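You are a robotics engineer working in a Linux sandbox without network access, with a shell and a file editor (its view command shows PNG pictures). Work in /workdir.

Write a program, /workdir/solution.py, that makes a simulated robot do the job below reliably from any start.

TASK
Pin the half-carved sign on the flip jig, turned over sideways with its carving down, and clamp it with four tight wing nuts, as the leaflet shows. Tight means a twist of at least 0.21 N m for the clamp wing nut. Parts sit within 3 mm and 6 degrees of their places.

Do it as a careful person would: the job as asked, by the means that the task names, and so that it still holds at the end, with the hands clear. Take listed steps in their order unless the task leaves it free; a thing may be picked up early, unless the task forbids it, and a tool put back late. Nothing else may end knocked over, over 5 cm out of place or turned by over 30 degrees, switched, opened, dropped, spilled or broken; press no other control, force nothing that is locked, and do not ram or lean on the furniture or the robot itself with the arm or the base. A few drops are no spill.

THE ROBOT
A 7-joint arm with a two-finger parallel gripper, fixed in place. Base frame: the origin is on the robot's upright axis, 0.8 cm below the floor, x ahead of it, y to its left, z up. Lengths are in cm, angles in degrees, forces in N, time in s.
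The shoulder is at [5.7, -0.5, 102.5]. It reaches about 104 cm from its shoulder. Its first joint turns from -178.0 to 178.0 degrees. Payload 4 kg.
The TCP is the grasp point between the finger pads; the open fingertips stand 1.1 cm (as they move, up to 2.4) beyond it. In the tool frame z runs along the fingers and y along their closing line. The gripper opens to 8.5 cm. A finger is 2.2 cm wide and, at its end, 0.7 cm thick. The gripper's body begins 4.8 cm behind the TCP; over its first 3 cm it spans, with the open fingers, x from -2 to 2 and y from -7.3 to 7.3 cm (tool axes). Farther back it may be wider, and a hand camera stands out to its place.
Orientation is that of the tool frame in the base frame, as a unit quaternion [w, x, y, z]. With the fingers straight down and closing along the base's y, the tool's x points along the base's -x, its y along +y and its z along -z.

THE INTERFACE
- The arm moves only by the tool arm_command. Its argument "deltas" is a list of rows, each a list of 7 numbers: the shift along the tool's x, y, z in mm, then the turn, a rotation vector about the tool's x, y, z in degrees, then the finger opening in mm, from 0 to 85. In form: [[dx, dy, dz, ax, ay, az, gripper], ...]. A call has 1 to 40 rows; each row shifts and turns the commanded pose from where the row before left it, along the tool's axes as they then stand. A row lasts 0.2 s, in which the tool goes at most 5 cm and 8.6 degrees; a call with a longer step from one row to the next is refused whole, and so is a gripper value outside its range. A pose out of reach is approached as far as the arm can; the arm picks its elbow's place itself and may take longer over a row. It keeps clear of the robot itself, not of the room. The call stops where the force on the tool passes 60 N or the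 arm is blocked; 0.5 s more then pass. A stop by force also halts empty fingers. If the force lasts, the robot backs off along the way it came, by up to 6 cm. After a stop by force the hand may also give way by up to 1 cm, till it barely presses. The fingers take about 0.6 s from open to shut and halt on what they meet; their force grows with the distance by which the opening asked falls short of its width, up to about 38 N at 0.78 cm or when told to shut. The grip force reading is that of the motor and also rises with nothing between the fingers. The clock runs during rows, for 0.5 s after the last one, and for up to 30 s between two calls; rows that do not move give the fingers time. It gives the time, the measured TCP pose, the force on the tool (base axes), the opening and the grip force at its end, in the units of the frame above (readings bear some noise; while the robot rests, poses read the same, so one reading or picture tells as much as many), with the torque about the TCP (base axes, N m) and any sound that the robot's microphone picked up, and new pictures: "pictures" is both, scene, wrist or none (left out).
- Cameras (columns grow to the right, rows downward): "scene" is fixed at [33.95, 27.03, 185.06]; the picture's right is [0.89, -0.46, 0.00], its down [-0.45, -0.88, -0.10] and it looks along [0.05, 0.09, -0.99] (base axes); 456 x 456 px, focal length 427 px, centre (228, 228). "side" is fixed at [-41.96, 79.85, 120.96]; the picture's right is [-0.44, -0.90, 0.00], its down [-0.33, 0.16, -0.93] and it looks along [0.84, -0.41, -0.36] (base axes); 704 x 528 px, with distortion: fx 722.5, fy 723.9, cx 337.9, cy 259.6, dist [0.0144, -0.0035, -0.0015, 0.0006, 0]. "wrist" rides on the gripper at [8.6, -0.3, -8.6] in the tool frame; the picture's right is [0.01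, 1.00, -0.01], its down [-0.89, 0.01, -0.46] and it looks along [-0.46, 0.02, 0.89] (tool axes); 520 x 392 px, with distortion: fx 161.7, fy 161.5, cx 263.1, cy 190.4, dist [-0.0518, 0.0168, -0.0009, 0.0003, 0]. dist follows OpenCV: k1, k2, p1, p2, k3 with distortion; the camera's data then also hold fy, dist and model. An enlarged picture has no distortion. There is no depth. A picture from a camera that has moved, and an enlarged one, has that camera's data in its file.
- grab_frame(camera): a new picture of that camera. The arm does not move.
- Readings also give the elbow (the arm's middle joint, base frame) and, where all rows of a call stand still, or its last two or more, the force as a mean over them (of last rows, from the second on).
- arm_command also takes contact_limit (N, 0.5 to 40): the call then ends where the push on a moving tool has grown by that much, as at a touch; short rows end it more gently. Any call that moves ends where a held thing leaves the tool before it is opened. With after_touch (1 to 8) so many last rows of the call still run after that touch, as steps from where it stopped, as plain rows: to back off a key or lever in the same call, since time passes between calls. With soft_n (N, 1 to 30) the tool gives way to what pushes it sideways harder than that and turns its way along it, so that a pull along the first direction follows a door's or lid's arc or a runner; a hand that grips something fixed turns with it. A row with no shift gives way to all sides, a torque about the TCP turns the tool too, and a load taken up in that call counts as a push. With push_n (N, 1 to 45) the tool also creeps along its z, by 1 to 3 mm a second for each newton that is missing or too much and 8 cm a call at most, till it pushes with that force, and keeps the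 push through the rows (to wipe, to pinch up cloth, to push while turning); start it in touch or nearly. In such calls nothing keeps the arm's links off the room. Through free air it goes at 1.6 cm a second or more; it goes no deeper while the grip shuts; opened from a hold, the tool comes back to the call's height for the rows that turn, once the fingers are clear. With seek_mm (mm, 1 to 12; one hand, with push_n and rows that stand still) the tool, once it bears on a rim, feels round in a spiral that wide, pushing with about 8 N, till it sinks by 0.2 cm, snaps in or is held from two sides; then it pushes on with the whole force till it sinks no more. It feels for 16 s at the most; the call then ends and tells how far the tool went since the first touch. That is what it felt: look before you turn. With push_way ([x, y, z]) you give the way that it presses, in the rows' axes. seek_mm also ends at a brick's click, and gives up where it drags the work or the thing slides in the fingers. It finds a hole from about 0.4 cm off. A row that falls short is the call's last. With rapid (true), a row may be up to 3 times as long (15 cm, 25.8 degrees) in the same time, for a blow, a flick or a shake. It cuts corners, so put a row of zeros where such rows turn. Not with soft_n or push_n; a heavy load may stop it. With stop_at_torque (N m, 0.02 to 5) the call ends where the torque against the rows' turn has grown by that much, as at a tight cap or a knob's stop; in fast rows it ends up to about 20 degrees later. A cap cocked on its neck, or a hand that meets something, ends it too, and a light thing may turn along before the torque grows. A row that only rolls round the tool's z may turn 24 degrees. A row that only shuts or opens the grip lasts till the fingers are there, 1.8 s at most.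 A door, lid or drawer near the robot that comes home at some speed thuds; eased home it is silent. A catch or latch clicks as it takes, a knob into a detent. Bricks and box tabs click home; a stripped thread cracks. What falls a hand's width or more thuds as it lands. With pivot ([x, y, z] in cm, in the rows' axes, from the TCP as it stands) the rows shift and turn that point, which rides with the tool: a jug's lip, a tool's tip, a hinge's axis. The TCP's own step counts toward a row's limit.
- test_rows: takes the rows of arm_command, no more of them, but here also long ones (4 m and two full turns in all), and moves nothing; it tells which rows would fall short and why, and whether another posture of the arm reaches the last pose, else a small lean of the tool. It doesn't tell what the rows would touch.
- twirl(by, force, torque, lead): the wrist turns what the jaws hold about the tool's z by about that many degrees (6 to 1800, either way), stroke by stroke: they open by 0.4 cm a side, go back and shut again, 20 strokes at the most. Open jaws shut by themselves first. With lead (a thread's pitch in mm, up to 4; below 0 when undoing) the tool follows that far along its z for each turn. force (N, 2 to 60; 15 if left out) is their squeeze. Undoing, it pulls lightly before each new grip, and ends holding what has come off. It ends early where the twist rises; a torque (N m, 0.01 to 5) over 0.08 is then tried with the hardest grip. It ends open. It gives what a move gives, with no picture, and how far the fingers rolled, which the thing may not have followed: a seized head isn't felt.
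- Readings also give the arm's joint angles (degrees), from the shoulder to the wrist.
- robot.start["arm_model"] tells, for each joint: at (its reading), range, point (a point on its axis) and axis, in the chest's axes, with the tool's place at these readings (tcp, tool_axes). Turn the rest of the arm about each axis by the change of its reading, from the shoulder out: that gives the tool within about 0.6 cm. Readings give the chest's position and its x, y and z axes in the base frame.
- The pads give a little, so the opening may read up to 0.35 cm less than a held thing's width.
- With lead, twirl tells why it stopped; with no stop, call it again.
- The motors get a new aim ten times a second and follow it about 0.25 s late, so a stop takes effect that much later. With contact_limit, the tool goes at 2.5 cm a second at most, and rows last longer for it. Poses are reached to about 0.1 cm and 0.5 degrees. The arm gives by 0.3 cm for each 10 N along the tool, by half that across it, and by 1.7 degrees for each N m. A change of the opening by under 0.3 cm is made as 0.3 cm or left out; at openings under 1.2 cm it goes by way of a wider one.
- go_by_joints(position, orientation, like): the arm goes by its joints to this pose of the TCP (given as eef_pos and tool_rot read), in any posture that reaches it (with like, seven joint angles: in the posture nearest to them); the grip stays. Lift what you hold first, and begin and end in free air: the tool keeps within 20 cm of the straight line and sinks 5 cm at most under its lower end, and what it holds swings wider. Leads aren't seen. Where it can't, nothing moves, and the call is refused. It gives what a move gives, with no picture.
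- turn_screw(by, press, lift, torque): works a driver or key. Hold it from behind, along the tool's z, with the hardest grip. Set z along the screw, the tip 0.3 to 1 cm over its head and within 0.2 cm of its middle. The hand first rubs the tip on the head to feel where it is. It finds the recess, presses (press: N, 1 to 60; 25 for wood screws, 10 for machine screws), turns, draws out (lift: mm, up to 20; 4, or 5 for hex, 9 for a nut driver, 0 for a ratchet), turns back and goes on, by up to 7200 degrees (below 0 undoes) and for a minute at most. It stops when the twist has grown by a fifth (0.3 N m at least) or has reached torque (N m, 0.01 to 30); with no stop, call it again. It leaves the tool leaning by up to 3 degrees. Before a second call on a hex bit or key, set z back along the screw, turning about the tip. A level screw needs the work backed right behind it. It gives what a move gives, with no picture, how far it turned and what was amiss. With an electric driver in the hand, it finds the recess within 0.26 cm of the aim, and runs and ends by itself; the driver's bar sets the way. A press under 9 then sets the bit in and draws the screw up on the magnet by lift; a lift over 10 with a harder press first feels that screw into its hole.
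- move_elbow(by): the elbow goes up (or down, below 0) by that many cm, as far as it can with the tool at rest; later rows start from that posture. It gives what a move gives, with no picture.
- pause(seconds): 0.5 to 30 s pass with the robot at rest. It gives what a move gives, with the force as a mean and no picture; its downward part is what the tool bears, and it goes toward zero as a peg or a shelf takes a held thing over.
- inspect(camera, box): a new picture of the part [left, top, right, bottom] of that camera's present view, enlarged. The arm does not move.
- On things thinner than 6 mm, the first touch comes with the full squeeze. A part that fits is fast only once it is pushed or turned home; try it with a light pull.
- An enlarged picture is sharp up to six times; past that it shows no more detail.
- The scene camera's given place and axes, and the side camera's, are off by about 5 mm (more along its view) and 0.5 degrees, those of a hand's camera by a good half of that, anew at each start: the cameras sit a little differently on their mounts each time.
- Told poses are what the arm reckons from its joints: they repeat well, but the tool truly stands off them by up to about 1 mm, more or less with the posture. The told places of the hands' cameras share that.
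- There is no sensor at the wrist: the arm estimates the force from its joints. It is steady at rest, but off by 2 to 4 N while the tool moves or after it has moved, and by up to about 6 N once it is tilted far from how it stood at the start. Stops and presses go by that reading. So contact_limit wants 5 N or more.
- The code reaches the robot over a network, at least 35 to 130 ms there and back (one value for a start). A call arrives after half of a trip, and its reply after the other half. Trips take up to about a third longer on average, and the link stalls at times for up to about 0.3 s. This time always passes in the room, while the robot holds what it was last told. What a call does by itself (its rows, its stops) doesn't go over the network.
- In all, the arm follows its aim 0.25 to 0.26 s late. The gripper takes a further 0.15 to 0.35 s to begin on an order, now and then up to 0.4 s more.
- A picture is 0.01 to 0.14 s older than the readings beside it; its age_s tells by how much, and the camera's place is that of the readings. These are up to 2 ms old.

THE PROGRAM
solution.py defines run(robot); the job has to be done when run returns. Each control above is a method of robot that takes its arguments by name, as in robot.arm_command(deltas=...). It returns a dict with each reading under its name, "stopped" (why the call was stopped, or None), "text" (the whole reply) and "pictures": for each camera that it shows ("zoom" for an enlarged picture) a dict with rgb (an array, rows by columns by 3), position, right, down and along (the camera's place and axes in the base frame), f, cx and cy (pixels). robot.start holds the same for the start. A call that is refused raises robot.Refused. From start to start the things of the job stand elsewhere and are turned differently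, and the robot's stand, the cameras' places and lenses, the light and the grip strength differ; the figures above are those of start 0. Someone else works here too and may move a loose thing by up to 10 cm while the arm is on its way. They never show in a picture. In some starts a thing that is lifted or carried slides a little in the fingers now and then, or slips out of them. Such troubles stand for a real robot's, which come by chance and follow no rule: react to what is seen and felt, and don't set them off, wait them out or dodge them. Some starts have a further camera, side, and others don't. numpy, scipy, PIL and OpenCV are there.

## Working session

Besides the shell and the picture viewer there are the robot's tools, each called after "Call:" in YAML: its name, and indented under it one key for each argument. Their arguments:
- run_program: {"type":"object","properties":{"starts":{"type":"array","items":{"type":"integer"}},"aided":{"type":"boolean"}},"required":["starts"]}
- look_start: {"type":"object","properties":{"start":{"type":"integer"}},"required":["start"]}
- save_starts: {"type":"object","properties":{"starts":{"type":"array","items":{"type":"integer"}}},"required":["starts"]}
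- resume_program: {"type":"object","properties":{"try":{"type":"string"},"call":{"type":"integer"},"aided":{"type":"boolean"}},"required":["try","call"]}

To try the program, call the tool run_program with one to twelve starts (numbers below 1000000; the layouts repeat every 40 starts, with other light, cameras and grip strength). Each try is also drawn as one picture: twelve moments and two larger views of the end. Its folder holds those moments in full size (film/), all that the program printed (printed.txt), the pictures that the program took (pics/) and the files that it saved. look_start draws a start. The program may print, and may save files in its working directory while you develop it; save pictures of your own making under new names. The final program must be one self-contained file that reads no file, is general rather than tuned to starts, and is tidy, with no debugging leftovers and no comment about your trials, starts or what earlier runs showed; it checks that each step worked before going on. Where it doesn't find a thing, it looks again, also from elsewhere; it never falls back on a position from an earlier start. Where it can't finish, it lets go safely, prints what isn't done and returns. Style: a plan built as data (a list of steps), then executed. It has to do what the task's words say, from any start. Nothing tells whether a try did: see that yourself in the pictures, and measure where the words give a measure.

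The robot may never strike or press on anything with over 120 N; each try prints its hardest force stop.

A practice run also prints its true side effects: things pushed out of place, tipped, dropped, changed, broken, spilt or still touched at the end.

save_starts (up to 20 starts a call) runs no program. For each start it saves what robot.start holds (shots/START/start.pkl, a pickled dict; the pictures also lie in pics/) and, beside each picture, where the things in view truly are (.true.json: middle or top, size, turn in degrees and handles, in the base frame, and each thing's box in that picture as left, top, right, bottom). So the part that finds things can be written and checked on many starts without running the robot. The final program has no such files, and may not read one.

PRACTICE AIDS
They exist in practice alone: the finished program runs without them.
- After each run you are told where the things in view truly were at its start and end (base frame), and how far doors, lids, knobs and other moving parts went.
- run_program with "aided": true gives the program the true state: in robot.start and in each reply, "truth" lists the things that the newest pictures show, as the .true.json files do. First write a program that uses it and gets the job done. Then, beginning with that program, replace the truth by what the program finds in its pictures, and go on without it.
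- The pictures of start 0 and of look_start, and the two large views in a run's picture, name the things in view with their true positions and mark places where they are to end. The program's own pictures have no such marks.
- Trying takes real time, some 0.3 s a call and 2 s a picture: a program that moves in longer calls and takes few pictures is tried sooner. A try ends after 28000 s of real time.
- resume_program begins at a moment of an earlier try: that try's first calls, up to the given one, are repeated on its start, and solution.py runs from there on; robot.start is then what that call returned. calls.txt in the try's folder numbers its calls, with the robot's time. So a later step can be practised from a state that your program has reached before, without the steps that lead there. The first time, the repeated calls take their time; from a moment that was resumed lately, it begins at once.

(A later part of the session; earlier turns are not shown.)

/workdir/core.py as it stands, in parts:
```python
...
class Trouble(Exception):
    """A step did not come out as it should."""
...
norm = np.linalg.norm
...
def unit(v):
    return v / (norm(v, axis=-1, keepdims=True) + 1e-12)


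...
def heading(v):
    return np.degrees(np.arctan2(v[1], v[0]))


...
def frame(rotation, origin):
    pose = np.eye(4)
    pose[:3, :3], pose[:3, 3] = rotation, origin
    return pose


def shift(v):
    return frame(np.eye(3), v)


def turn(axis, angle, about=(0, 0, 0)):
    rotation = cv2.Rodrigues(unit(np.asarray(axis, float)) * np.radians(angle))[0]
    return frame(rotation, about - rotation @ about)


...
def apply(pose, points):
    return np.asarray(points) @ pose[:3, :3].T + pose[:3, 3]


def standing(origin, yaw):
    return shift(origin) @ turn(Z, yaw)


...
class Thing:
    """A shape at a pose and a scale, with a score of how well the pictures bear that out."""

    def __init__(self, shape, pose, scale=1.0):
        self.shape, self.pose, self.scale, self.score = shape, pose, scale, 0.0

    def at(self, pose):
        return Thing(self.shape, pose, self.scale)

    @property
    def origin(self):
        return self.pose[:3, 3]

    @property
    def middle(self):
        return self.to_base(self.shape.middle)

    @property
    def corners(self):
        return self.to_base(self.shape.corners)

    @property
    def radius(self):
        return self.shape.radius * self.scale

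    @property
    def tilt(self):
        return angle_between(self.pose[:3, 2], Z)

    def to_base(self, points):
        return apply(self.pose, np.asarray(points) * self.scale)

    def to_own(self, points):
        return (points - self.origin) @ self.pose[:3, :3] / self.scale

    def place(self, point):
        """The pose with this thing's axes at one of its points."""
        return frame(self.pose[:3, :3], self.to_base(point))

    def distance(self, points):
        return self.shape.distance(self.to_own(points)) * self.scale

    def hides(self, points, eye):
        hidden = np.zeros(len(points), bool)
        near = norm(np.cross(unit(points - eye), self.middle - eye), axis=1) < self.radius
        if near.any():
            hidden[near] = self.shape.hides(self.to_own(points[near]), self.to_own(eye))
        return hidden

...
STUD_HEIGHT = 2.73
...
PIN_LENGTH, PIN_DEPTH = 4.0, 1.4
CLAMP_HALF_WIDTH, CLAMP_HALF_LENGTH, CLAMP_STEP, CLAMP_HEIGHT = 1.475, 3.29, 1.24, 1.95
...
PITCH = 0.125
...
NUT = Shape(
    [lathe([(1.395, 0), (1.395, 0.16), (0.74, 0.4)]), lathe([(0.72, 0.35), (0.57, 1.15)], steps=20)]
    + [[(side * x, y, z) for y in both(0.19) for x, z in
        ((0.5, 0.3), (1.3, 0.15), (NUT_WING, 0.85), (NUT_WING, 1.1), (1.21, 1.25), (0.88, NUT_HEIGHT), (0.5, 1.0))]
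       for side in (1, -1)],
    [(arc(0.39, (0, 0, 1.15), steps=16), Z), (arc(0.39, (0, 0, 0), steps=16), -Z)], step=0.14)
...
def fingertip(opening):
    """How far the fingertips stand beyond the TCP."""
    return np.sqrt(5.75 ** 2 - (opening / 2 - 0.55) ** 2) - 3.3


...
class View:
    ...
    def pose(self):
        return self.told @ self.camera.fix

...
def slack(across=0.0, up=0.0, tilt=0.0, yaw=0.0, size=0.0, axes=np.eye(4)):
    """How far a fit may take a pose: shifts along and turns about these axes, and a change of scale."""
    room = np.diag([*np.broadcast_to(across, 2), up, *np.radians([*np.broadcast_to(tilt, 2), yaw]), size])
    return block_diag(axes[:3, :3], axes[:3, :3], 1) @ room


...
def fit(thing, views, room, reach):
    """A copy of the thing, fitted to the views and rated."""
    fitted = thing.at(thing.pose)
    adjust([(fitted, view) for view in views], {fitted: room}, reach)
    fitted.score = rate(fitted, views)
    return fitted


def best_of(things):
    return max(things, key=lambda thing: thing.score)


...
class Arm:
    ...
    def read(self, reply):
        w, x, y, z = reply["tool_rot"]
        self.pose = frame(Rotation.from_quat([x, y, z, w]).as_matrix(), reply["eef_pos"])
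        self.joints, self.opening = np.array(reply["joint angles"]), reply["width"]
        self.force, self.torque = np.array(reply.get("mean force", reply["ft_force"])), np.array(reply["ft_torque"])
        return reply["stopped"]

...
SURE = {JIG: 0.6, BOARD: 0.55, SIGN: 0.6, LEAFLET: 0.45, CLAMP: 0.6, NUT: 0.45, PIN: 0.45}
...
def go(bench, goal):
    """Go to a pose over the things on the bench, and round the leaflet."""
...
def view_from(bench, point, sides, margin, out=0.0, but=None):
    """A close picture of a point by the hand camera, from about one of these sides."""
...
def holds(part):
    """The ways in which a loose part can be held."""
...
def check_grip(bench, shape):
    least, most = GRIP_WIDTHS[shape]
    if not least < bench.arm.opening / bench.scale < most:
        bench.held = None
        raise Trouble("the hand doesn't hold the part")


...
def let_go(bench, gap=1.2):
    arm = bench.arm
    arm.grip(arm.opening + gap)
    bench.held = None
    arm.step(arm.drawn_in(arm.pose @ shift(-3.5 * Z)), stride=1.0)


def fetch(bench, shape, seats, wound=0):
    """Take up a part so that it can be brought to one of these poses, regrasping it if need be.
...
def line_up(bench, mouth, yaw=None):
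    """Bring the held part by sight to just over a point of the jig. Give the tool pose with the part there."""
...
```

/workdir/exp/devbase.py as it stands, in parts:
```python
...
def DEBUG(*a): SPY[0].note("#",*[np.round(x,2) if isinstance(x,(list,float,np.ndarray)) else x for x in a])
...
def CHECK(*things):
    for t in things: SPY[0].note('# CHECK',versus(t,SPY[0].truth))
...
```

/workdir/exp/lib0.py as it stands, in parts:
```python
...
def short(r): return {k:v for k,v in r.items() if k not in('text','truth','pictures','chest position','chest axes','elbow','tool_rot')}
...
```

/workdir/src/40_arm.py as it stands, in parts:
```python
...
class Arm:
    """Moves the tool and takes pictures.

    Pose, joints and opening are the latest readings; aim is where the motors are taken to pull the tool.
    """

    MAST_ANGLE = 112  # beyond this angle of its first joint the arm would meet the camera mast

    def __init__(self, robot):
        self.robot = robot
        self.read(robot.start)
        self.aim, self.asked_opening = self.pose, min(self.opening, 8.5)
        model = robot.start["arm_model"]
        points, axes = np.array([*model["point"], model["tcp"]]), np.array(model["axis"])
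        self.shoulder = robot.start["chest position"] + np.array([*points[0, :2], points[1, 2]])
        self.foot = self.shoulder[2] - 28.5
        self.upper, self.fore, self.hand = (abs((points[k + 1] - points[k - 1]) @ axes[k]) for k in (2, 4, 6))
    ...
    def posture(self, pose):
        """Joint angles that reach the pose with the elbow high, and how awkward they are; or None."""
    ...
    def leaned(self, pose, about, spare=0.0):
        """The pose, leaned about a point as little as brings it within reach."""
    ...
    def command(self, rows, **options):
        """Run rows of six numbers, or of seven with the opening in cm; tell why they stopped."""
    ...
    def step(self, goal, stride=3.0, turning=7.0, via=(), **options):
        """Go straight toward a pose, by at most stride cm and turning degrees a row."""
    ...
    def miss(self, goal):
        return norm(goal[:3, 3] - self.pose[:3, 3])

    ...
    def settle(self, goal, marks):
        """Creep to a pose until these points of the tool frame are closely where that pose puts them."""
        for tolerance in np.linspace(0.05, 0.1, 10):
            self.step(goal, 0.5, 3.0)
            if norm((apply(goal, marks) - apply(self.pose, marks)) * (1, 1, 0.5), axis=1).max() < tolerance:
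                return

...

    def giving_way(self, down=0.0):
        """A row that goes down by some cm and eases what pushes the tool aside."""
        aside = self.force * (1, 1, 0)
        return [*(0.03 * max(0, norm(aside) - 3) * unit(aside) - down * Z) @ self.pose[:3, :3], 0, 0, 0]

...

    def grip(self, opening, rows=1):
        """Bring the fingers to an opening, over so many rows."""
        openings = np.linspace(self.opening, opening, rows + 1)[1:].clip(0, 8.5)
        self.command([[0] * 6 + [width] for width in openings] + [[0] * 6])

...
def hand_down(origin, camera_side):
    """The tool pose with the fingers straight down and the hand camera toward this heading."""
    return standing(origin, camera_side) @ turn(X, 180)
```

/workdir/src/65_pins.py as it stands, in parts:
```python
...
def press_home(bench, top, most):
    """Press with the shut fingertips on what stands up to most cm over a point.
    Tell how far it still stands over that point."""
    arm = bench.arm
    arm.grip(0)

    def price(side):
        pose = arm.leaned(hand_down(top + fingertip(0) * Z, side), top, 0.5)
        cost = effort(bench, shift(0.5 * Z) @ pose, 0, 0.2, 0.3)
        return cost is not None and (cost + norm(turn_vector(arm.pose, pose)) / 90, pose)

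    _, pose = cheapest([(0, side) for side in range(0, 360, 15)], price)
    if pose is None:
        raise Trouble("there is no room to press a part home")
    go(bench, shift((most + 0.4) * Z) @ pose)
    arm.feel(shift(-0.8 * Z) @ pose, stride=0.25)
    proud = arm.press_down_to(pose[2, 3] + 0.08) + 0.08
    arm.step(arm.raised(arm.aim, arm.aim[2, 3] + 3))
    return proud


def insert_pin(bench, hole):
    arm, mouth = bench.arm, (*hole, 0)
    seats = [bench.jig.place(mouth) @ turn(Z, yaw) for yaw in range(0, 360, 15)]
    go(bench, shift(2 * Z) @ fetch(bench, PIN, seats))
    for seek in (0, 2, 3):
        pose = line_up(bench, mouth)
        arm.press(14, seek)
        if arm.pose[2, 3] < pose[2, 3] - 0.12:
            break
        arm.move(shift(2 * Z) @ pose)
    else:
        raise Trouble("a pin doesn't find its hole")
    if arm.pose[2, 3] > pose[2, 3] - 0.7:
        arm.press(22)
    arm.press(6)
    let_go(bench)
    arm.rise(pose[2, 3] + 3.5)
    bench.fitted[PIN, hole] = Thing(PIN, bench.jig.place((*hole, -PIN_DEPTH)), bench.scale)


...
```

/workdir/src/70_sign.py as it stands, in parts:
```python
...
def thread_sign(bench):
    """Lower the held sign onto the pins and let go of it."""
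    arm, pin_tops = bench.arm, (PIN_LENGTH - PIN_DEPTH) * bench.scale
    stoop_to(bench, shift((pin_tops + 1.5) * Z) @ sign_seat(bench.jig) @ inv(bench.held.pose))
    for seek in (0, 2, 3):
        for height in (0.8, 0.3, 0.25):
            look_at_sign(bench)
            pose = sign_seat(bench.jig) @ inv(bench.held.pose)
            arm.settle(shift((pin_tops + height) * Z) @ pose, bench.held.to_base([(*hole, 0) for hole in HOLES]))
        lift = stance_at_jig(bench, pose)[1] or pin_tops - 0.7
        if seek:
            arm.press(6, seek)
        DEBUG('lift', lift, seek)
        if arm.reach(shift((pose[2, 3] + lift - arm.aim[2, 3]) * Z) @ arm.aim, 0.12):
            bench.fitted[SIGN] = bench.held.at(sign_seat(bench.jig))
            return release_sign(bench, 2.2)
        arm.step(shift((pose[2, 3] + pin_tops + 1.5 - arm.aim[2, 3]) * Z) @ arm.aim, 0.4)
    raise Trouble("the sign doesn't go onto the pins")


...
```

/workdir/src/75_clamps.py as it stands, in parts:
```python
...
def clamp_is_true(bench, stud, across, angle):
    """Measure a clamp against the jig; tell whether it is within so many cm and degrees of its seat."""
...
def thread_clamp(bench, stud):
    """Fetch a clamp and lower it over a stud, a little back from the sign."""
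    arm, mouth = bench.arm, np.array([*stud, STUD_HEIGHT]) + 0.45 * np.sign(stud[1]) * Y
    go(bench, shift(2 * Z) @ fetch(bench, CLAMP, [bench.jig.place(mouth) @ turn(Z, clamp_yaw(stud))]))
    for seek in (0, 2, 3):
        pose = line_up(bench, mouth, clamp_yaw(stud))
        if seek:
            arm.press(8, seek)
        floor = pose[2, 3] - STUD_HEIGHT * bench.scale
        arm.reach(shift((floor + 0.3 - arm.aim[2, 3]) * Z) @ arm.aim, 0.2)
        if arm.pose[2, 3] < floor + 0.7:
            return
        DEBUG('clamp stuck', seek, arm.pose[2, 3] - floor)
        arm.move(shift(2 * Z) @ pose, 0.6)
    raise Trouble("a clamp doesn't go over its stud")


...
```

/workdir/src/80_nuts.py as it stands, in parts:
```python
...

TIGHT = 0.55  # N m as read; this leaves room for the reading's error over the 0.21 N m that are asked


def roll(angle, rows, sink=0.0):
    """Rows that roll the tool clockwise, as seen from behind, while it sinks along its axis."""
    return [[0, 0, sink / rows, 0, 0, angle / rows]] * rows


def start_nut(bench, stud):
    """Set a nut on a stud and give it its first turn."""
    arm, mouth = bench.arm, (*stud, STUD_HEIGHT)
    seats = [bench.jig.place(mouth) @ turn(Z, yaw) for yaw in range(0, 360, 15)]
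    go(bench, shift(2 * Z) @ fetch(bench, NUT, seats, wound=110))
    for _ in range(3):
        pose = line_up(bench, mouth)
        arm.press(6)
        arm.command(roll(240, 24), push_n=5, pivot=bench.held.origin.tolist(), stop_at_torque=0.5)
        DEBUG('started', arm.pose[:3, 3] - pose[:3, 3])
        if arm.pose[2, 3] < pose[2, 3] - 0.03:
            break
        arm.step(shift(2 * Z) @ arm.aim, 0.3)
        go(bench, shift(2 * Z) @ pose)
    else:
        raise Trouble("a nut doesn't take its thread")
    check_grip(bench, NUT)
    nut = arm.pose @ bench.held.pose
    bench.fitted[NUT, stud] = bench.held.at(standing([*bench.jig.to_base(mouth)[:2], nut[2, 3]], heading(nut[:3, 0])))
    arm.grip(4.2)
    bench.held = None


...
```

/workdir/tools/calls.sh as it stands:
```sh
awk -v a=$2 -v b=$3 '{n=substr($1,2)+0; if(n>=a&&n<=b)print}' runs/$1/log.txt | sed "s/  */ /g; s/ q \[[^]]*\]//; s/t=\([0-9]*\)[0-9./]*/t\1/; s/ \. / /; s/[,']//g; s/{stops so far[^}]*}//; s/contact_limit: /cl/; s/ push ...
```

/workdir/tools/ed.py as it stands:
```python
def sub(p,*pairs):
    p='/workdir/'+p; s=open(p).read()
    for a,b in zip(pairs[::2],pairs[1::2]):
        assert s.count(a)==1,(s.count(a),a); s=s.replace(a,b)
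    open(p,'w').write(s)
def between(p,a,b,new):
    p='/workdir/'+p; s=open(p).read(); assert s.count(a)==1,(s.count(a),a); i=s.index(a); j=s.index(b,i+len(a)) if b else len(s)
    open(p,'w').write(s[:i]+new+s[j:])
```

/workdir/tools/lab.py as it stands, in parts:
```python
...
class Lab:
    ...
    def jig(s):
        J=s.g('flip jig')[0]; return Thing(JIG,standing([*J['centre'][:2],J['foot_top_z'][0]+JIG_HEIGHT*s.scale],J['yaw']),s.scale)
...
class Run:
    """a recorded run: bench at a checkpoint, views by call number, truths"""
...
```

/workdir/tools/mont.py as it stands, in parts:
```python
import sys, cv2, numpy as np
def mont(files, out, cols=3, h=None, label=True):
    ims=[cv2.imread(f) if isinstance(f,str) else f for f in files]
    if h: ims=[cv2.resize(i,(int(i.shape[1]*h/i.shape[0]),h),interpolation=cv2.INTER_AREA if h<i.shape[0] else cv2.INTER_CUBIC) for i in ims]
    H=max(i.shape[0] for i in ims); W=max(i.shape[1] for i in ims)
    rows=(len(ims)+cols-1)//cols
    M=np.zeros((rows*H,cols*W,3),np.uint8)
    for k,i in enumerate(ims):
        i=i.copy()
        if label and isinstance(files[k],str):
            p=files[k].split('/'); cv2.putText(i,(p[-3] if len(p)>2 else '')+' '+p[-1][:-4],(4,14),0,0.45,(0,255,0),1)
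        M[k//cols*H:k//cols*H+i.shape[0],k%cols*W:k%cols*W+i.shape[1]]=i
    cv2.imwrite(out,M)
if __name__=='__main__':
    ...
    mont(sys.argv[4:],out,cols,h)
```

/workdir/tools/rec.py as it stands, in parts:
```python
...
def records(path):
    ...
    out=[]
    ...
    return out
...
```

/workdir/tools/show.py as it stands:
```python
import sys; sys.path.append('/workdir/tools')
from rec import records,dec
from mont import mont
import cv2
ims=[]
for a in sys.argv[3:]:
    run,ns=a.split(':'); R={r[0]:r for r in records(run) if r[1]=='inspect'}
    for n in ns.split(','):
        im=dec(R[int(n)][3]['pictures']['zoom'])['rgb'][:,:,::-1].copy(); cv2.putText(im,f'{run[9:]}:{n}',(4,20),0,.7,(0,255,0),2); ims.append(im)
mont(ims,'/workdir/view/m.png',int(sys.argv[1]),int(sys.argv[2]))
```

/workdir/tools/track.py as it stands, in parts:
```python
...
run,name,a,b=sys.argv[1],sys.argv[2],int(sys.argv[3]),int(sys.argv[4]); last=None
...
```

```bash
cd /workdir && bash tools/calls.sh 025_start0 225 231 150; python3 tools/track.py 025_start0 pin 225 232; bash tools/calls.sh 025_start0 272 280 150; python3 tools/track.py 025_start0 pin 272 280; python3 - <<'E'
exec(open('/workdir/tools/lab.py').read())
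r=Run('025_start0',200); print(r.b.jig.origin, r.b.level, fingertip(0),fingertip(.6),fingertip(1.9))
for n in (229,230,277,278):
    x=[q for q in r.R if q[0]==n and q[1]=='arm_command']
    if x: r.a.read(x[0][3]); print(n,r.a.pose[:3,2],apply(r.a.pose,fingertip(r.a.opening)*Z))
E
```

```text
[225] arm 2 t270 [47.84 54.55 88.31] F [1.6 1.0 0.3] M [-0.31 0.31 0.03] w 1.88 
[226] arm 10 t273 [48.55 55.14 86.91] F [1.0 2.0 0.4] M [-0.43 0.21 0.2] w 1.88 
[228] arm 7 {cl7} t275 [48.65 55.11 84.22] F [0.5 0.0 1.2] M [0.01 -0.05 0.03] w 1.88 
[229] arm 2 {cl7} t276 [48.63 55.09 83.62] F [-0.2 -0.8 3.2] M [0.09 0.03 0.07] w 1.88 
[230] arm 2 t277 [48.63 55.08 83.6] F [-0.2 -1.0 2.5] M [0.16 0.08 0.07] w 0.0 
[230] # TROUBLE the hand doesnt hold the part
[230] # STATE trouble
[231] arm 2 t279 [48.6 55.07 83.52] F [-0.6 0.3 2.1] M [0.01 0.2 0.04] w 0.99 
225 {} [47.84, 54.55, 88.31] [1.6, 1.0, 0.3] [47.9, 54.6, 80.9] 125.0 90
230 {} [48.63, 55.08, 83.6] [-0.2, -1.0, 2.5] [47.8, 54.8, 80.9] 124.0 90
231 {} [48.6, 55.07, 83.52] [-0.6, 0.3, 2.1] [47.6, 55.0, 80.9] -56.0 90
[272] arm 2 t317 [48.27 53.23 88.42] F [-0.1 -0.2 1.8] M [-0.13 -0.1 0.02] w 1.88 
[273] arm 1 t317 [48.28 53.18 91.29] F [-0.4 -1.6 -1.6] M [0.06 0.06 -0.13] w 1.88 
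[274] arm 12 t320 [48.42 52.67 91.37] F [0.4 0.3 -1.2] M [-0.21 0.15 0.06] w 1.88 
[275] arm 2 t322 [49.34 54.03 86.94] F [-0.1 0.2 -0.1] M [-0.13 0.13 0.02] w 1.88 
[277] arm 7 {cl7} t324 [49.27 53.85 84.34] F [0.1 -0.2 2.9] M [-0.22 0.09 -0.07] w 1.88 
[278] arm 3 {cl7} t325 [49.17 53.85 83.47] F [-0.7 -0.4 2.9] M [-0.09 -0.05 0.03] w 1.88 
[279] arm 2 t326 [49.13 53.87 83.64] F [-0.3 0.8 4.3] M [-0.27 0.09 0.04] w 0.0 
[279] # TROUBLE the hand doesnt hold the part
[279] # STATE trouble
[280] arm 2 t327 [49.14 53.88 83.53] F [-0.9 1.2 1.8] M [-0.29 0.16 -0.05] w 0.99 
272 {} [48.27, 53.23, 88.42] [-0.1, -0.2, 1.8] [48.3, 53.2, 80.9] 127.0 90
[41.624 48.486 80.666] 74.81463264806763 2.4236352085016737 2.444562646538029 2.436070083253865
229 [ 0.001 -0.002 -1.   ] [48.631 55.085 81.183]
230 [ 0.001 -0.002 -1.   ] [48.631 55.075 81.176]
277 [-0.073 -0.054 -0.996] [49.093 53.719 81.913]
278 [-0.066 -0.055 -0.996] [49.01  53.715 81.042]
```

```bash
cd /workdir && cp -r src /tmp/src_025 && python3 - <<'E'
import sys; sys.path.append('tools')
from ed import sub,between
sub('src/40_arm.py','''    MAST_ANGLE = 112  # beyond this angle of its first joint the arm would meet the camera mast
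''','''    MAST_ANGLE = 112  # beyond this angle of its first joint the arm would meet the camera mast
    YIELD = 0.02  # cm by which the tool yields away from the robot for each N that it pushes down
''')
between('src/40_arm.py','    def giving_way(','    def grip(','''    @property
    def outward(self):
        return unit((self.pose[:3, 3] - self.shoulder) * (1, 1, 0))

    def steering(self, over, force):
        """Rows that keep the fingertips over their place in a pose while the push changes to a force."""
        tips, aside = fingertip(0) * Z, self.force * (1, 1, 0)
        way = apply(over, tips) - apply(self.pose, tips) + 0.015 * max(0, norm(aside) - 4) * unit(aside)
        way -= self.YIELD * (force - self.force[2]) * self.outward
        return [[*(way * (0.5, 0.5, 0)) @ self.pose[:3, :3], 0, 0, 0]] * 2

    def press(self, force, over=None, seek=0):
        """Push down, keeping over a pose if one is given; on a rim, feel round for the hole within seek mm.
        Beyond the 45 N that can be asked, the push is slanted so that 45 N are its share along the slant."""
        share = min(1.0, 45 / force)
        way = -share * Z - np.sqrt(1 - share ** 2) * self.outward
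        rows = [[0] * 6] * 3 if over is None else self.steering(over, force)
        self.command(rows + [[0] * 6] * 4, push_n=min(force, 45), push_way=(way @ self.pose[:3, :3]).tolist(),
                     **({"seek_mm": seek} if seek else {}))

    def press_down_to(self, goal, most=52):
        """Push ever harder until the tool has sunk to a pose, then ease off; tell how far it falls short."""
        for force in (10, 15, 21, 27, 33, 39, 45, 45, 48, 52, 52):
            there = self.pose[2, 3] < goal[2, 3] + 0.12
            self.press(force, goal)
            if there or force >= most:
                break
        for force in np.linspace(force, 3, int(force / 10) + 2)[1:]:
            self.press(float(force), goal)
        return self.pose[2, 3] - goal[2, 3]

''')
sub('src/65_pins.py','''    proud = arm.press_down_to(pose[2, 3] + 0.08) + 0.08
''','''    proud = arm.press_down_to(pose)
''','''        arm.press(14, seek)
        if arm.pose[2, 3] < pose[2, 3] - 0.12:
            break
''','''        arm.press(8 if seek else 4, seek=seek)
        goal = frame(pose[:3, :3], [*(arm.pose if seek else pose)[:2, 3], pose[2, 3] - PIN_DEPTH])
        if arm.press_down_to(goal, most=15) < PIN_DEPTH - 0.25:
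            break
''','''    if arm.pose[2, 3] > pose[2, 3] - 0.7:
        arm.press(22)
    arm.press(6)
''','')
sub('src/70_sign.py','arm.press(6, seek)','arm.press(6, seek=seek)')
sub('src/75_clamps.py','arm.press(8, seek)','arm.press(8, seek=seek)')
between('src/80_nuts.py','def start_nut(',None,'''def is_on_thread(arm):
    """Pull lightly at the nut that the hand bears on; tell whether it holds."""
    start = arm.pose
    arm.command([[0, 0, -0.25, 0, 0, 0]] * 2 + roll(0, 2))
    freedom = arm.pose[2, 3] - start[2, 3] + 0.03 * arm.force[2]
    DEBUG('freedom', freedom, arm.force[2])
    arm.command([[0, 0, 0.3, 0, 0, 0]])
    return freedom < 0.13


def start_nut(bench, stud):
    """Set a nut on a stud and give it its first turn."""
    arm, mouth = bench.arm, (*stud, STUD_HEIGHT)
    seats = [bench.jig.place(mouth) @ turn(Z, yaw) for yaw in range(0, 360, 15)]
    go(bench, shift(2 * Z) @ fetch(bench, NUT, seats, wound=110))
    for _ in range(3):
        pose = line_up(bench, mouth)
        arm.press(5)
        arm.command(arm.steering(pose, 5) + roll(240, 20), push_n=5, pivot=bench.held.origin.tolist(), stop_at_torque=0.5)
        DEBUG('started', arm.pose[:3, 3] - pose[:3, 3])
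        if is_on_thread(arm):
            break
        arm.step(shift(2 * Z) @ arm.aim, 0.3)
        go(bench, shift(2 * Z) @ pose)
    else:
        raise Trouble("a nut doesn't take its thread")
    check_grip(bench, NUT)
    nut = arm.pose @ bench.held.pose
    bench.fitted[NUT, stud] = bench.held.at(standing([*bench.jig.to_base(mouth)[:2], nut[2, 3]], heading(nut[:3, 0])))
    arm.grip(CLEAR_OF_WINGS)
    bench.held = None


def fork(arm, nut, over):
    """The tool pose, with the wrist wound back, that has a nut's wings between the pads
    and the fingertips so many cm over its foot."""
    tips = nut.to_base(over * Z)
    poses = [arm.leaned(hand_down(tips + fingertip(1.4) * Z, heading(nut.pose[:3, 0]) - WING_PLAY + half), tips + 0.3 * Z)
             for half in (0, 180)]
    return min(poses, key=lambda pose: abs(arm.posture(pose)[0][6] - 75) if arm.posture(pose) else np.inf)


def follow_nut(bench, nut):
    """Note how far the hand has turned a nut on."""
    turned = (heading(nut.pose[:3, 0]) - heading(bench.arm.pose[:3, 0]) - WING_PLAY - 5) % 180 + 5
    over_seat = nut.origin[2] - bench.jig.to_base(CLAMP_HEIGHT * Z)[2]
    nut.pose = shift(-min(PITCH * nut.scale * turned / 360, over_seat) * Z) @ nut.pose @ turn(Z, -turned)


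def tighten(bench, nut):
    """Grip a nut hard and turn it on in small steps, bearing on it so that the jig stays put.
    Tell whether it got tight."""
    arm = bench.arm
    pose = arm.leaned(hand_down(fork(arm, nut, 0.55)[:3, 3], heading(arm.pose[:3, 0]) + 14), nut.to_base(0.85 * Z))
    arm.step(pose)
    arm.settle(pose, [fingertip(1.4) * Z])
    arm.grip(0)
    twists = []
    while len(twists) < 12 and max(twists, default=0) < TIGHT and arm.miss(pose) < 0.6:
        arm.command(arm.steering(pose, 10) + roll(4, 1) + roll(0, 2), push_n=10)
        twists.append(arm.torque[2])
    DEBUG('twists', twists, arm.opening, arm.pose[:3, 3] - pose[:3, 3])
    nut.pose = standing(nut.origin, heading(arm.pose[:3, 0]) + WING_PLAY)
    arm.command(roll(-6, 1) + arm.steering(pose, 2), push_n=2)
    return max(twists, default=0) >= TIGHT


def wind_nut(bench, stud):
    """Run a nut down in half turns, with its wings loosely between the fingers, and tighten it."""
    arm, nut = bench.arm, bench.fitted[NUT, stud]
    if arm.miss(fork(arm, nut, 0.6)) > 2:
        arm.grip(CLEAR_OF_WINGS)
        go(bench, fork(arm, nut, 0.6))
    for stroke in range(16):
        pose = fork(arm, nut, 0.6)
        back = (heading(pose[:3, 0]) - heading(arm.pose[:3, 0]) + 45) % 360 - 45
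        arm.command([[0] * 6 + [CLEAR_OF_WINGS]] + roll(-back, int(abs(back) / 23) + 1))
        arm.step(pose)
        stopped = arm.command([[0] * 6 + [1.5 * nut.scale]] + roll(180, 8, PITCH * nut.scale / 2), stop_at_torque=0.3)
        follow_nut(bench, nut)
        if (stopped or arm.miss(pose) > 0.5) and tighten(bench, nut):
            DEBUG('tight', stroke, nut.origin[2] - bench.jig.to_base(CLAMP_HEIGHT * Z)[2])
            return let_go(bench)
    raise Trouble("a nut doesn't get tight")


def look_at_nut(bench, stud):
    """Measure the nut on a stud; tell how far it is over its clamp."""
    nut, seat = bench.fitted.pop((NUT, stud)), bench.jig.to_base((*stud, CLAMP_HEIGHT))
    view = view_from(bench, nut.middle, [heading(bench.arm.pose[:3, 0])], nut.radius + 1, out=3)
    guesses = [nut.at(standing(seat + up * Z, yaw)) for up in (0, 0.25, 0.5, 0.75) for yaw in range(0, 180, 20)]
    seen = best_of(fit(guess, [view], slack(0.03, 0.3, 0, 10), 0.2) for guess in guesses)
    DEBUG('nut', seen.score, seen.origin - seat); CHECK(seen)
    if seen.score < SURE[NUT]:
        raise Trouble("there is no nut on a stud")
    bench.fitted[NUT, stud] = seen
    return seen.origin[2] - seat[2]


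def fit_nut(bench, stud):
    """Screw a wing nut down tight on a clamp."""
    if (NUT, stud) in bench.fitted:
        look_at_nut(bench, stud)
    else:
        start_nut(bench, stud)
    wind_nut(bench, stud)
    if not clamp_is_true(bench, stud, 0.3, 6):
        raise Trouble("a clamp has shifted under its nut")
    if look_at_nut(bench, stud) > 0.3:
        raise Trouble("a nut has jammed short of its clamp")
''')
sub('src/80_nuts.py','''that are asked
''','''that are asked
CLEAR_OF_WINGS = 4.2  # the opening at which the fingers can turn round a nut
WING_PLAY = 20  # degrees by which the wings lag behind the fingers that turn them
''')
E
python3 build.py exp/devbase.py
```

```text
(no output)
```

Call:
run_program:
  starts: [0,2,7,16]
  aided: true

```text
start 0: the program ran to its end; ended at 1194 s after 707 calls; force stops 0; side effects: none; picture: runs/026_start0/film.png
truly, at the start (base frame, cm): flip jig middle [41.7, 48.5, 79.1], turned -49.0 degrees; half-carved sign middle [27.2, 75.4, 81.0], turned -62.0 degrees; dowel pin middle [48.6, 24.8, 77.4], turned 136.0 degrees; dowel pin middle [53.9, 17.1, 77.4], turned 160.0 degrees; toe clamp middle [47.7, 21.1, 77.6], turned -114.0 degrees; toe clamp middle [70.7, 23.8, 77.6], turned 114.0 degrees; toe clamp middle [77.5, 35.2, 75.8], turned -74.0 degrees; toe clamp middle [67.3, 27.9, 77.6], turned 82.0 degrees; clamp wing nut middle [53.4, 31.6, 77.2], turned 57.0 degrees; clamp wing nut middle [59.8, 28.9, 77.2], turned 58.0 degrees; clamp wing nut middle [61.0, 8.9, 75.5], turned -123.0 degrees; clamp wing nut middle [57.1, 22.5, 77.2], turned -155.0 degrees; clamp board middle [60.1, 27.2, 75.7], turned -55.0 degrees
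truly, at the end (base frame, cm): flip jig middle [41.5, 48.5, 79.1], turned -49.0 degrees; half-carved sign middle [41.6, 48.5, 81.2], turned 131.0 degrees; dowel pin middle [46.7, 53.0, 81.2], turned 144.0 degrees; dowel pin middle [36.4, 44.0, 81.2], turned -160.0 degrees; toe clamp middle [46.8, 58.3, 81.6], turned -49.0 degrees; toe clamp middle [31.0, 44.6, 81.6], turned 131.0 degrees; toe clamp middle [36.2, 38.6, 81.6], turned 130.0 degrees; toe clamp middle [51.9, 52.3, 81.6], turned -49.0 degrees; clamp wing nut middle [46.8, 58.2, 83.3], turned 78.0 degrees; clamp wing nut middle [51.9, 52.3, 83.3], turned 75.0 degrees; clamp wing nut middle [31.1, 44.7, 83.3], turned -107.0 degrees; clamp wing nut middle [36.3, 38.7, 83.3], turned -105.0 degrees; clamp board middle [60.2, 27.2, 75.7], turned -55.0 degrees; batten board middle [27.5, 73.7, 77.6], turned -44.0 degrees; leaflet middle [69.2, 67.2, 88.1], turned -47.0 degrees
The sign is pinned and clamped.

start 2: the program ran to its end; ended at 1114 s after 687 calls; force stops 0; side effects: none; picture: runs/026_start2/film.png
truly, at the start (base frame, cm): flip jig middle [42.6, 46.7, 78.2], turned -50.0 degrees; half-carved sign middle [22.7, 56.4, 80.1], turned -16.0 degrees; dowel pin middle [49.6, 23.3, 76.5], turned 3.0 degrees; dowel pin middle [56.7, 17.4, 76.5], turned -148.0 degrees; toe clamp middle [53.8, 36.0, 76.7], turned 60.0 degrees; toe clamp middle [60.2, 14.3, 76.7], turned 19.0 degrees; toe clamp middle [64.4, 37.1, 76.7], turned -89.0 degrees; toe clamp middle [66.5, 26.3, 76.7], turned -136.0 degrees; clamp wing nut middle [52.6, 21.5, 76.4], turned 78.0 degrees; clamp wing nut middle [47.9, 26.4, 76.4], turned -174.0 degrees; clamp wing nut middle [68.4, 18.4, 74.6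], turned -173.0 degrees; clamp wing nut middle [73.3, 23.6, 74.6], turned 29.0 degrees; batten board middle [23.3, 59.0, 76.8], turned -35.0 degrees
truly, at the end (base frame, cm): flip jig middle [42.6, 46.7, 78.2], turned -50.0 degrees; half-carved sign middle [42.6, 46.7, 80.3], turned 130.0 degrees; dowel pin middle [47.8, 51.0, 80.3], turned 22.0 degrees; dowel pin middle [37.5, 42.4, 80.3], turned -86.0 degrees; toe clamp middle [32.2, 43.0, 80.7], turned 130.0 degrees; toe clamp middle [37.2, 37.1, 80.7], turned 131.0 degrees; toe clamp middle [52.9, 50.2, 80.7], turned -50.0 degrees; toe clamp middle [48.0, 56.2, 80.7], turned -50.0 degrees; clamp wing nut middle [52.9, 50.2, 82.3], turned 31.0 degrees; clamp wing nut middle [32.3, 43.1, 82.3], turned 32.0 degrees; clamp wing nut middle [47.9, 56.2, 82.3], turned 128.0 degrees; clamp wing nut middle [37.3, 37.2, 82.3], turned 25.0 degrees; clamp board middle [60.1, 28.3, 74.8], turned -38.0 degrees; batten board middle [23.3, 59.0, 76.8], turned -35.0 degrees; leaflet middle [63.3, 64.0, 87.2], turned -50.0 degrees
put on clamp 1: a part is no longer where it was measured
The sign is pinned and clamped.

start 7: the program ran to its end; ended at 1318 s after 782 calls; force stops 0; side effects: none; picture: runs/026_start7/film.png
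truly, at the start (base frame, cm): flip jig middle [50.3, 28.3, 77.4], turned -46.0 degrees; half-carved sign middle [46.6, 56.6, 79.7], turned -55.0 degrees; dowel pin middle [57.0, 1.3, 75.8], turned 165.0 degrees; dowel pin middle [61.2, -6.0, 75.8], turned 125.0 degrees; toe clamp middle [69.3, 10.1, 75.9], turned -33.0 degrees; toe clamp middle [71.1, 1.2, 75.9], turned -109.0 degrees; toe clamp middle [84.3, 5.2, 74.3], turned 20.0 degrees; toe clamp middle [76.6, 5.0, 75.9], turned 78.0 degrees; clamp wing nut middle [58.5, -10.3, 74.0], turned -112.0 degrees; clamp wing nut middle [53.4, 4.2, 75.6], turned -127.0 degrees; clamp wing nut middle [68.7, -8.7, 74.7], turned 71.0 degrees; clamp wing nut middle [80.5, -7.8, 74.0], turned 65.0 degrees; clamp board middle [67.7, 2.6, 74.2], turned -60.0 degrees
truly, at the end (base frame, cm): flip jig middle [50.2, 28.3, 77.4], turned -45.0 degrees; half-carved sign middle [50.2, 28.3, 79.3], turned 134.0 degrees; dowel pin middle [54.6, 32.6, 79.3], turned -157.0 degrees; dowel pin middle [45.8, 23.9, 79.3], turned 164.0 degrees; toe clamp middle [41.0, 24.2, 79.6], turned 134.0 degrees; toe clamp middle [59.5, 32.4, 79.6], turned -46.0 degrees; toe clamp middle [46.0, 19.1, 79.6], turned 134.0 degrees; toe clamp middle [54.5, 37.5, 79.6], turned -45.0 degrees; clamp wing nut middle [58.5, -10.3, 74.0], turned -112.0 degrees; clamp wing nut middle [59.4, 32.4, 81.1], turned -43.0 degrees; clamp wing nut middle [54.4, 37.4, 81.1], turned -43.0 degrees; clamp wing nut middle [41.0, 24.2, 81.1], turned 133.0 degrees; clamp board middle [67.6, 2.7, 74.2], turned -60.0 degrees
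screw down nut 3: there is no room to grasp a part
screw down nut 4: there is no room to grasp a part
screw down nut 4: there is no room to grasp a part
screw down nut 4: there is no room to grasp a part
screw down nut 4: there is no room to grasp a part
screw down nut 4: there is no room to grasp a part
Not done: screw down nut 4

start 16: the program ran to its end; ended at 1182 s after 716 calls; force stops 0; side effects: none; picture: runs/026_start16/film.png
truly, at the start (base frame, cm): flip jig middle [39.3, 31.3, 77.6], turned 109.0 degrees; half-carved sign middle [19.9, 50.6, 80.0], turned -43.0 degrees; dowel pin middle [48.5, 9.3, 75.9], turned -58.0 degrees; dowel pin middle [53.5, 2.0, 75.9], turned 59.0 degrees; toe clamp middle [58.4, 18.5, 76.1], turned -165.0 degrees; toe clamp middle [64.8, 0.3, 74.4], turned 117.0 degrees; toe clamp middle [77.2, 8.6, 74.7], turned -143.0 degrees; toe clamp middle [57.0, 5.1, 76.1], turned 49.0 degrees; clamp wing nut middle [51.8, 11.7, 75.8], turned 8.0 degrees; clamp wing nut middle [48.4, 5.4, 75.8], turned 38.0 degrees; clamp wing nut middle [53.6, -6.6, 74.1], turned -8.0 degrees; clamp wing nut middle [72.1, 1.1, 74.1], turned 99.0 degrees; clamp board middle [59.5, 11.5, 74.3], turned -55.0 degrees
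truly, at the end (base frame, cm): flip jig middle [39.2, 31.1, 77.6], turned 108.0 degrees; half-carved sign middle [39.2, 31.1, 79.6], turned -72.0 degrees; dowel pin middle [33.0, 29.1, 79.6], turned -29.0 degrees; dowel pin middle [45.3, 33.2, 79.6], turned 94.0 degrees; toe clamp middle [49.7, 30.7, 79.9], turned -72.0 degrees; toe clamp middle [47.5, 37.8, 79.9], turned -74.0 degrees; toe clamp middle [31.0, 24.5, 79.9], turned 108.0 degrees; toe clamp middle [28.7, 31.6, 79.9], turned 108.0 degrees; clamp wing nut middle [49.7, 30.7, 81.5], turned 103.0 degrees; clamp wing nut middle [47.3, 37.8, 81.5], turned -60.0 degrees; clamp wing nut middle [31.0, 24.5, 81.5], turned 121.0 degrees; clamp wing nut middle [28.6, 31.6, 81.5], turned -64.0 degrees; leaflet middle [76.9, 42.5, 86.7], turned -48.0 degrees; batten board middle [21.6, 50.3, 76.4], turned -49.0 degrees; clamp board middle [59.5, 11.5, 74.3], turned -55.0 degrees
The sign is pinned and clamped.
```

View /workdir/runs/026_start0/film.png

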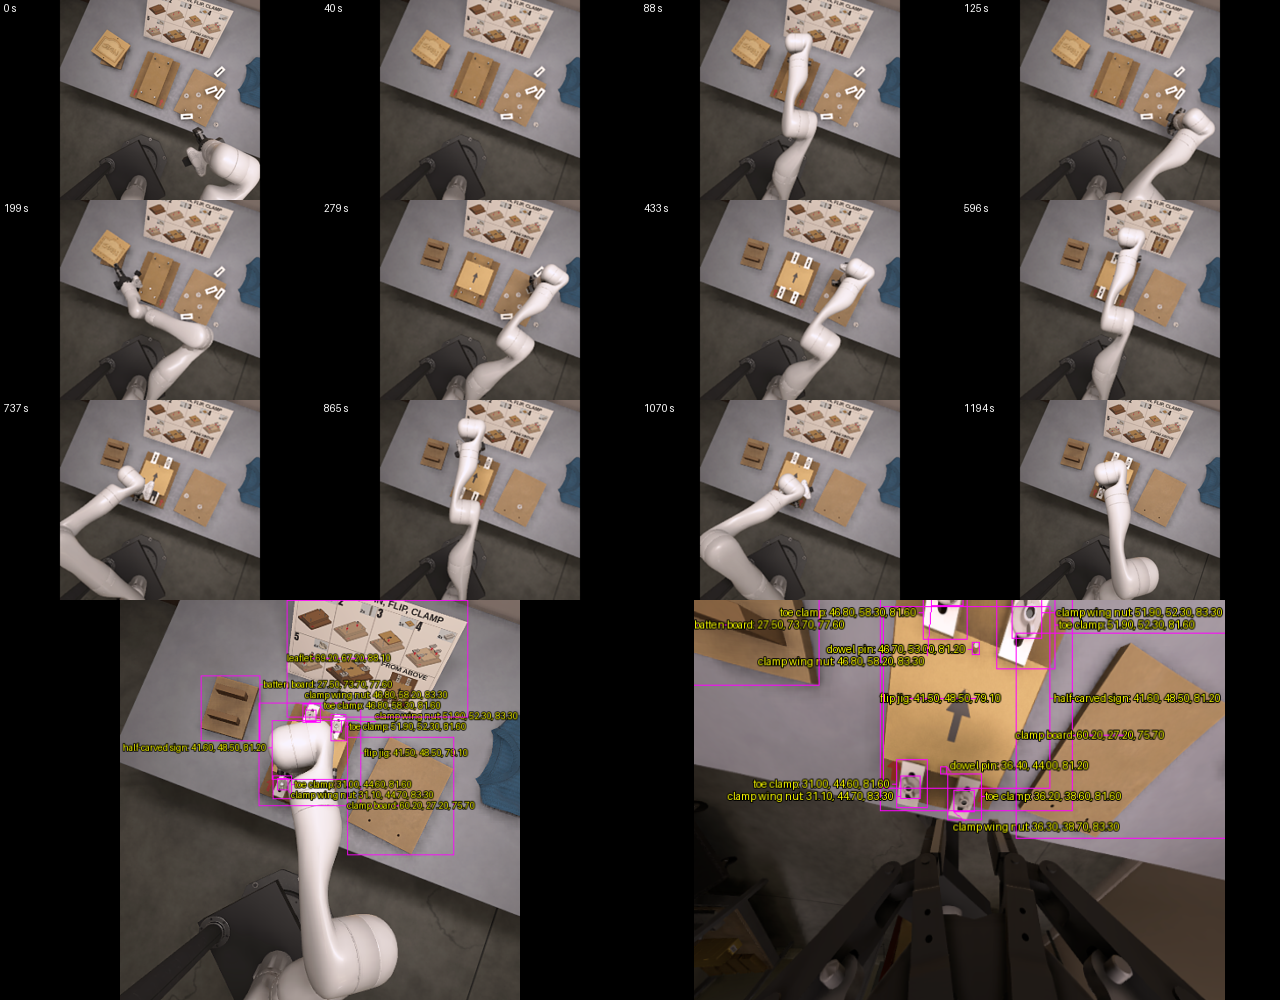

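```bash
cd /workdir; cat > tools/g.sh <<'E'
p=$1; shift; for d in "$@"; do echo -n "${d#runs/}: "; grep -E "# ($p)" $d/log.txt | sed 's/  */ /g; s/# //; s/\[ /[/g; s/ \]/]/g; s/0\.\([0-9]\)/.\1/g' | cut -c1-140 | tr '\n' ';'; echo; done
E
bash tools/g.sh "proud|freedom" runs/026*; bash tools/g.sh "twists|tight|nut " runs/026_start16 runs/026_start7;  bash tools/g.sh "TROUBLE|CHECK (nut|clamp)" runs/026_start2 runs/026_start7
```

```text
026_start0: [93] proud -.09;[134] proud -.12;[177] proud -.1;[327] freedom -.01 -.53;[419] freedom -.12 -4.34;[530] freedom -.15 -5.03;[619] freedom -.18 -6.09;
026_start16: [92] proud -.1;[136] proud -.09;[180] proud -.1;[355] freedom -.14 -8.14;[433] freedom -.16 -5.49;[555] freedom -.11 -6.74;[642] freedom -.1 -3.27;
026_start2: [99] proud -.11;[145] proud -.12;[188] proud -.12;[393] freedom -.05 -1.61;[466] freedom -.12 -4.37;[539] freedom -.01 -.31;[634] freedom -.18 -5.9;
026_start7: [96] proud -.12;[138] proud -.13;[191] proud -.13;[383] freedom -.04 -1.25;[484] freedom -.15 -4.96;[631] freedom -.04 -1.43;
026_start16: [399] twists [.24 .31 .4 .42 .65] 1.27 [-.02 -.03 -.06];[400] tight 10 .0;[407] nut .66 [-.02 -0. -.11];[473] twists [.4 .76] 1.32 [-.02 -.01 -.02];[474] tight 10 .0;[481] nut .66 [-0. .01 -.06];[598] twists [.32 .39 .34 .61] 1.27 [-.06 -.02 .01];[599] tight 10 .0;[606] nut .67 [.01 .01 -.15];[677] twists [.23 .17 .29 .09 .14 .14 .14 .17 .1 .21 .23 .12] 1.12 [-.03 -0. -.04];[704] twists [.49 .45 .68] 1.27 [0. .02 -.02];[705] tight 10 .0;[712] nut .63 [-.01 .01 -.15];
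026_start7: [433] twists [.27 .56] 1.21 [-.01 .02 -.01];[434] tight 13 .0;[441] nut .64 [-0. -.01 -.06];[517] twists [.17 .06 -.02 .13 0. .15 .2 .28 .08 .04 .06 .13] 1.09 [-.05 .04 -.1];[552] twists [.36 .25 .35 .57] 1.25 [.02 .09 .02];[553] tight 13 .0;[560] nut .6 [-.03 -.01 -.04];[683] twists [.36 .33 .4 .65] 1.25 [-.02 -.04 -.06];[684] tight 13 .0;[691] nut .63 [0. .01 -.09];
026_start2: [196] CHECK clamp sc=.94 tilt=.2/0 ERR [-.02 .03 -.04] -179;[199] TROUBLE a part is no longer where it was measured;[250] CHECK clamp sc=.94 tilt=.6/0 ERR [-.07 .07 .06] -180;[281] CHECK clamp sc=.94 tilt=.5/0 ERR [-.07 .06 0.] -180;[314] CHECK clamp sc=.94 tilt=.2/0 ERR [-.06 .04 -.02] -180;[343] CHECK clamp sc=.94 tilt=.4/0 ERR [-.05 .04 .04] -180;[375] CHECK nut sc=.77 tilt=1.4/0 ERR [-.05 .05 -.04] -0;[440] CHECK nut sc=.53 tilt=.0/0 ERR [-.02 .06 -.02] 0;[447] CHECK nut sc=.72 tilt=1.2/0 ERR [-.03 .07 -.02] -180;[514] CHECK nut sc=.47 tilt=.0/0 ERR [-.08 .05 .08] -1;[521] CHECK nut sc=.66 tilt=1.2/0 ERR [-.05 .03 .01] -180;[585] CHECK nut sc=.53 tilt=.0/0 ERR [-.11 .04 0.] -0;[616] CHECK nut sc=.77 tilt=1.5/0 ERR [-.03 .11 .01] 0;[683] CHECK nut sc=.59 tilt=.0/0 ERR [-.08 -0. .01] -0;
026_start7: [201] CHECK clamp sc=.81 tilt=.5/0 ERR [.2 .01 .11] 180;[230] CHECK clamp sc=.94 tilt=.2/0 ERR [.06 .11 .09] 180;[263] CHECK clamp sc=.93 tilt=.1/0 ERR [.14 .11 .12] -180;[296] CHECK clamp sc=.88 tilt=.2/0 ERR [.09 .09 .19] 180;[365] CHECK nut sc=.76 tilt=1.1/0 ERR [.13 .02 .03] -180;[441] CHECK nut sc=.64 tilt=.0/0 ERR [.01 .07 .09] 179;[448] CHECK nut sc=.73 tilt=.3/0 ERR [.1 .12 .09] 1;[466] CHECK nut sc=.77 tilt=1.7/0 ERR [0. .05 -.05] -0;[560] CHECK nut sc=.60 tilt=.0/0 ERR [.11 .06 .11] -1;[567] CHECK nut sc=.62 tilt=59.1/60 ERR [.1 -.05 .09] 1;[567] TROUBLE there is no room to grasp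 a part;[587] CHECK nut sc=.65 tilt=58.8/60 ERR [.13 -.08 .19] 2;[612] CHECK nut sc=.71 tilt=1.3/0 ERR [.17 .08 .12] 180;[691] CHECK nut sc=.63 tilt=.0/0 ERR [.01 .12 .06] 180;[698] CHECK nut sc=.64 tilt=.5/0 ERR [.06 .03 .03] 180;[698] TROUBLE there is no room to grasp a part;[718] CHECK nut sc=.67 tilt=.9/0 ERR [.11 .03 .15] 180;[718] TROUBLE there is no room to grasp a part;[738] CHECK nut sc=.66 tilt=1.1/0 ERR [.08 .03 .11] -180;[738] TROUBLE there is no room to grasp a part;[758] CHECK nut sc=.68 tilt=1.0/0 ERR [.05 .04 .11] 180;[758] TROUBLE there is no room to grasp a part;[778] CHECK nut sc=.63 tilt=1.4/0 ERR [.03 .06 .09] -179;[778] TROUBLE there is no room to grasp a part;
```

```bash
cd /workdir && python3 - <<'E'
import sys,glob; sys.path.append('tools')
from rec import records
import numpy as np
for d in sorted(glob.glob('runs/026*')):
    R=[r for r in records(d[5:]) if isinstance(r[3],dict) and 'joint angles' in r[3]]
    r=max(R,key=lambda r:r[3]['joint angles'][0]); e=min(R,key=lambda r:r[3]['elbow'][2])
    print(d[5:],r[0],np.round(r[3]['joint angles']),r[3]['elbow'],r[3]['ft_force'],'| low',e[0],e[3]['elbow'])
R=[r for r in records('026_start0') if isinstance(r[3],dict) and 'joint angles' in r[3] and 414<=r[0]<=460]
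for r in R[:30]: print(r[0],len(r[2].get('deltas',())),r[3]['clock'],*np.round(r[3]['joint angles']).astype(int))
E
python3 tools/show.py 3 330 026_start2:199 026_start7:567,698
```

```text
026_start0 167 [ 99.  88.   6.  48.  64. 107. -47.] [0.0, 41.61, 103.78] [-1.6, 0.6, -0.5] | low 167 [0.0, 41.61, 103.78]
026_start16 369 [ 93.  37.  57. 115. -41.  50. -29.] [5.6, 26.01, 135.59] [-0.2, -0.5, 0.5] | low 168 [32.51, -32.68, 102.1]
026_start2 153 [108.  69. -23. 107.  95. 104. -83.] [-5.28, 37.49, 117.92] [0.1, 1.3, 0.0] | low 169 [34.19, -26.7, 86.19]
026_start7 147 [ 92.  88.  -2.  43.  79.  96. -43.] [5.18, 41.98, 104.13] [0.6, 3.7, -0.7] | low 142 [6.3, 42.12, 103.89]
415 3 636.2 38 43 -37 86 26 60 80
416 1 637.0 38 44 -37 87 27 59 80
417 7 638.9 38 44 -37 87 27 58 80
418 22 646.1 75 40 26 89 -22 56 -121
419 4 647.4 74 40 26 89 -22 57 -120
420 1 648.2 74 40 26 89 -22 57 -120
421 2 649.5 74 40 26 89 -22 57 -120
422 12 654.1 24 60 -72 87 57 75 69
423 1 654.8 26 59 -71 87 57 76 68
424 9 658.9 94 50 61 90 -46 68 -33
425 9 662.4 26 60 -71 86 57 76 68
426 1 663.2 26 60 -71 86 57 76 68
427 9 667.5 94 50 61 90 -47 68 -33
428 9 671.6 26 59 -71 87 58 76 67
429 1 672.3 26 59 -71 87 58 76 67
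430 9 674.5 36 46 -43 87 34 61 42
431 3 675.6 35 47 -46 87 37 62 54
432 1 676.5 35 47 -46 87 37 62 54
433 1 677.3 35 47 -46 87 37 62 54
434 2 678.7 35 47 -46 87 37 62 54
435 5 680.2 35 46 -45 88 36 61 50
436 5 681.8 36 46 -44 88 35 61 47
437 5 683.3 36 46 -43 87 34 60 44
438 5 684.9 37 45 -42 88 34 60 40
439 5 686.5 37 45 -41 88 33 59 37
440 5 688.0 38 45 -40 88 32 59 33
441 5 689.6 38 44 -39 88 31 59 30
442 5 691.1 39 44 -38 88 30 58 26
443 5 692.7 39 43 -37 88 29 58 23
444 5 694.3 40 43 -35 88 29 58 20
```

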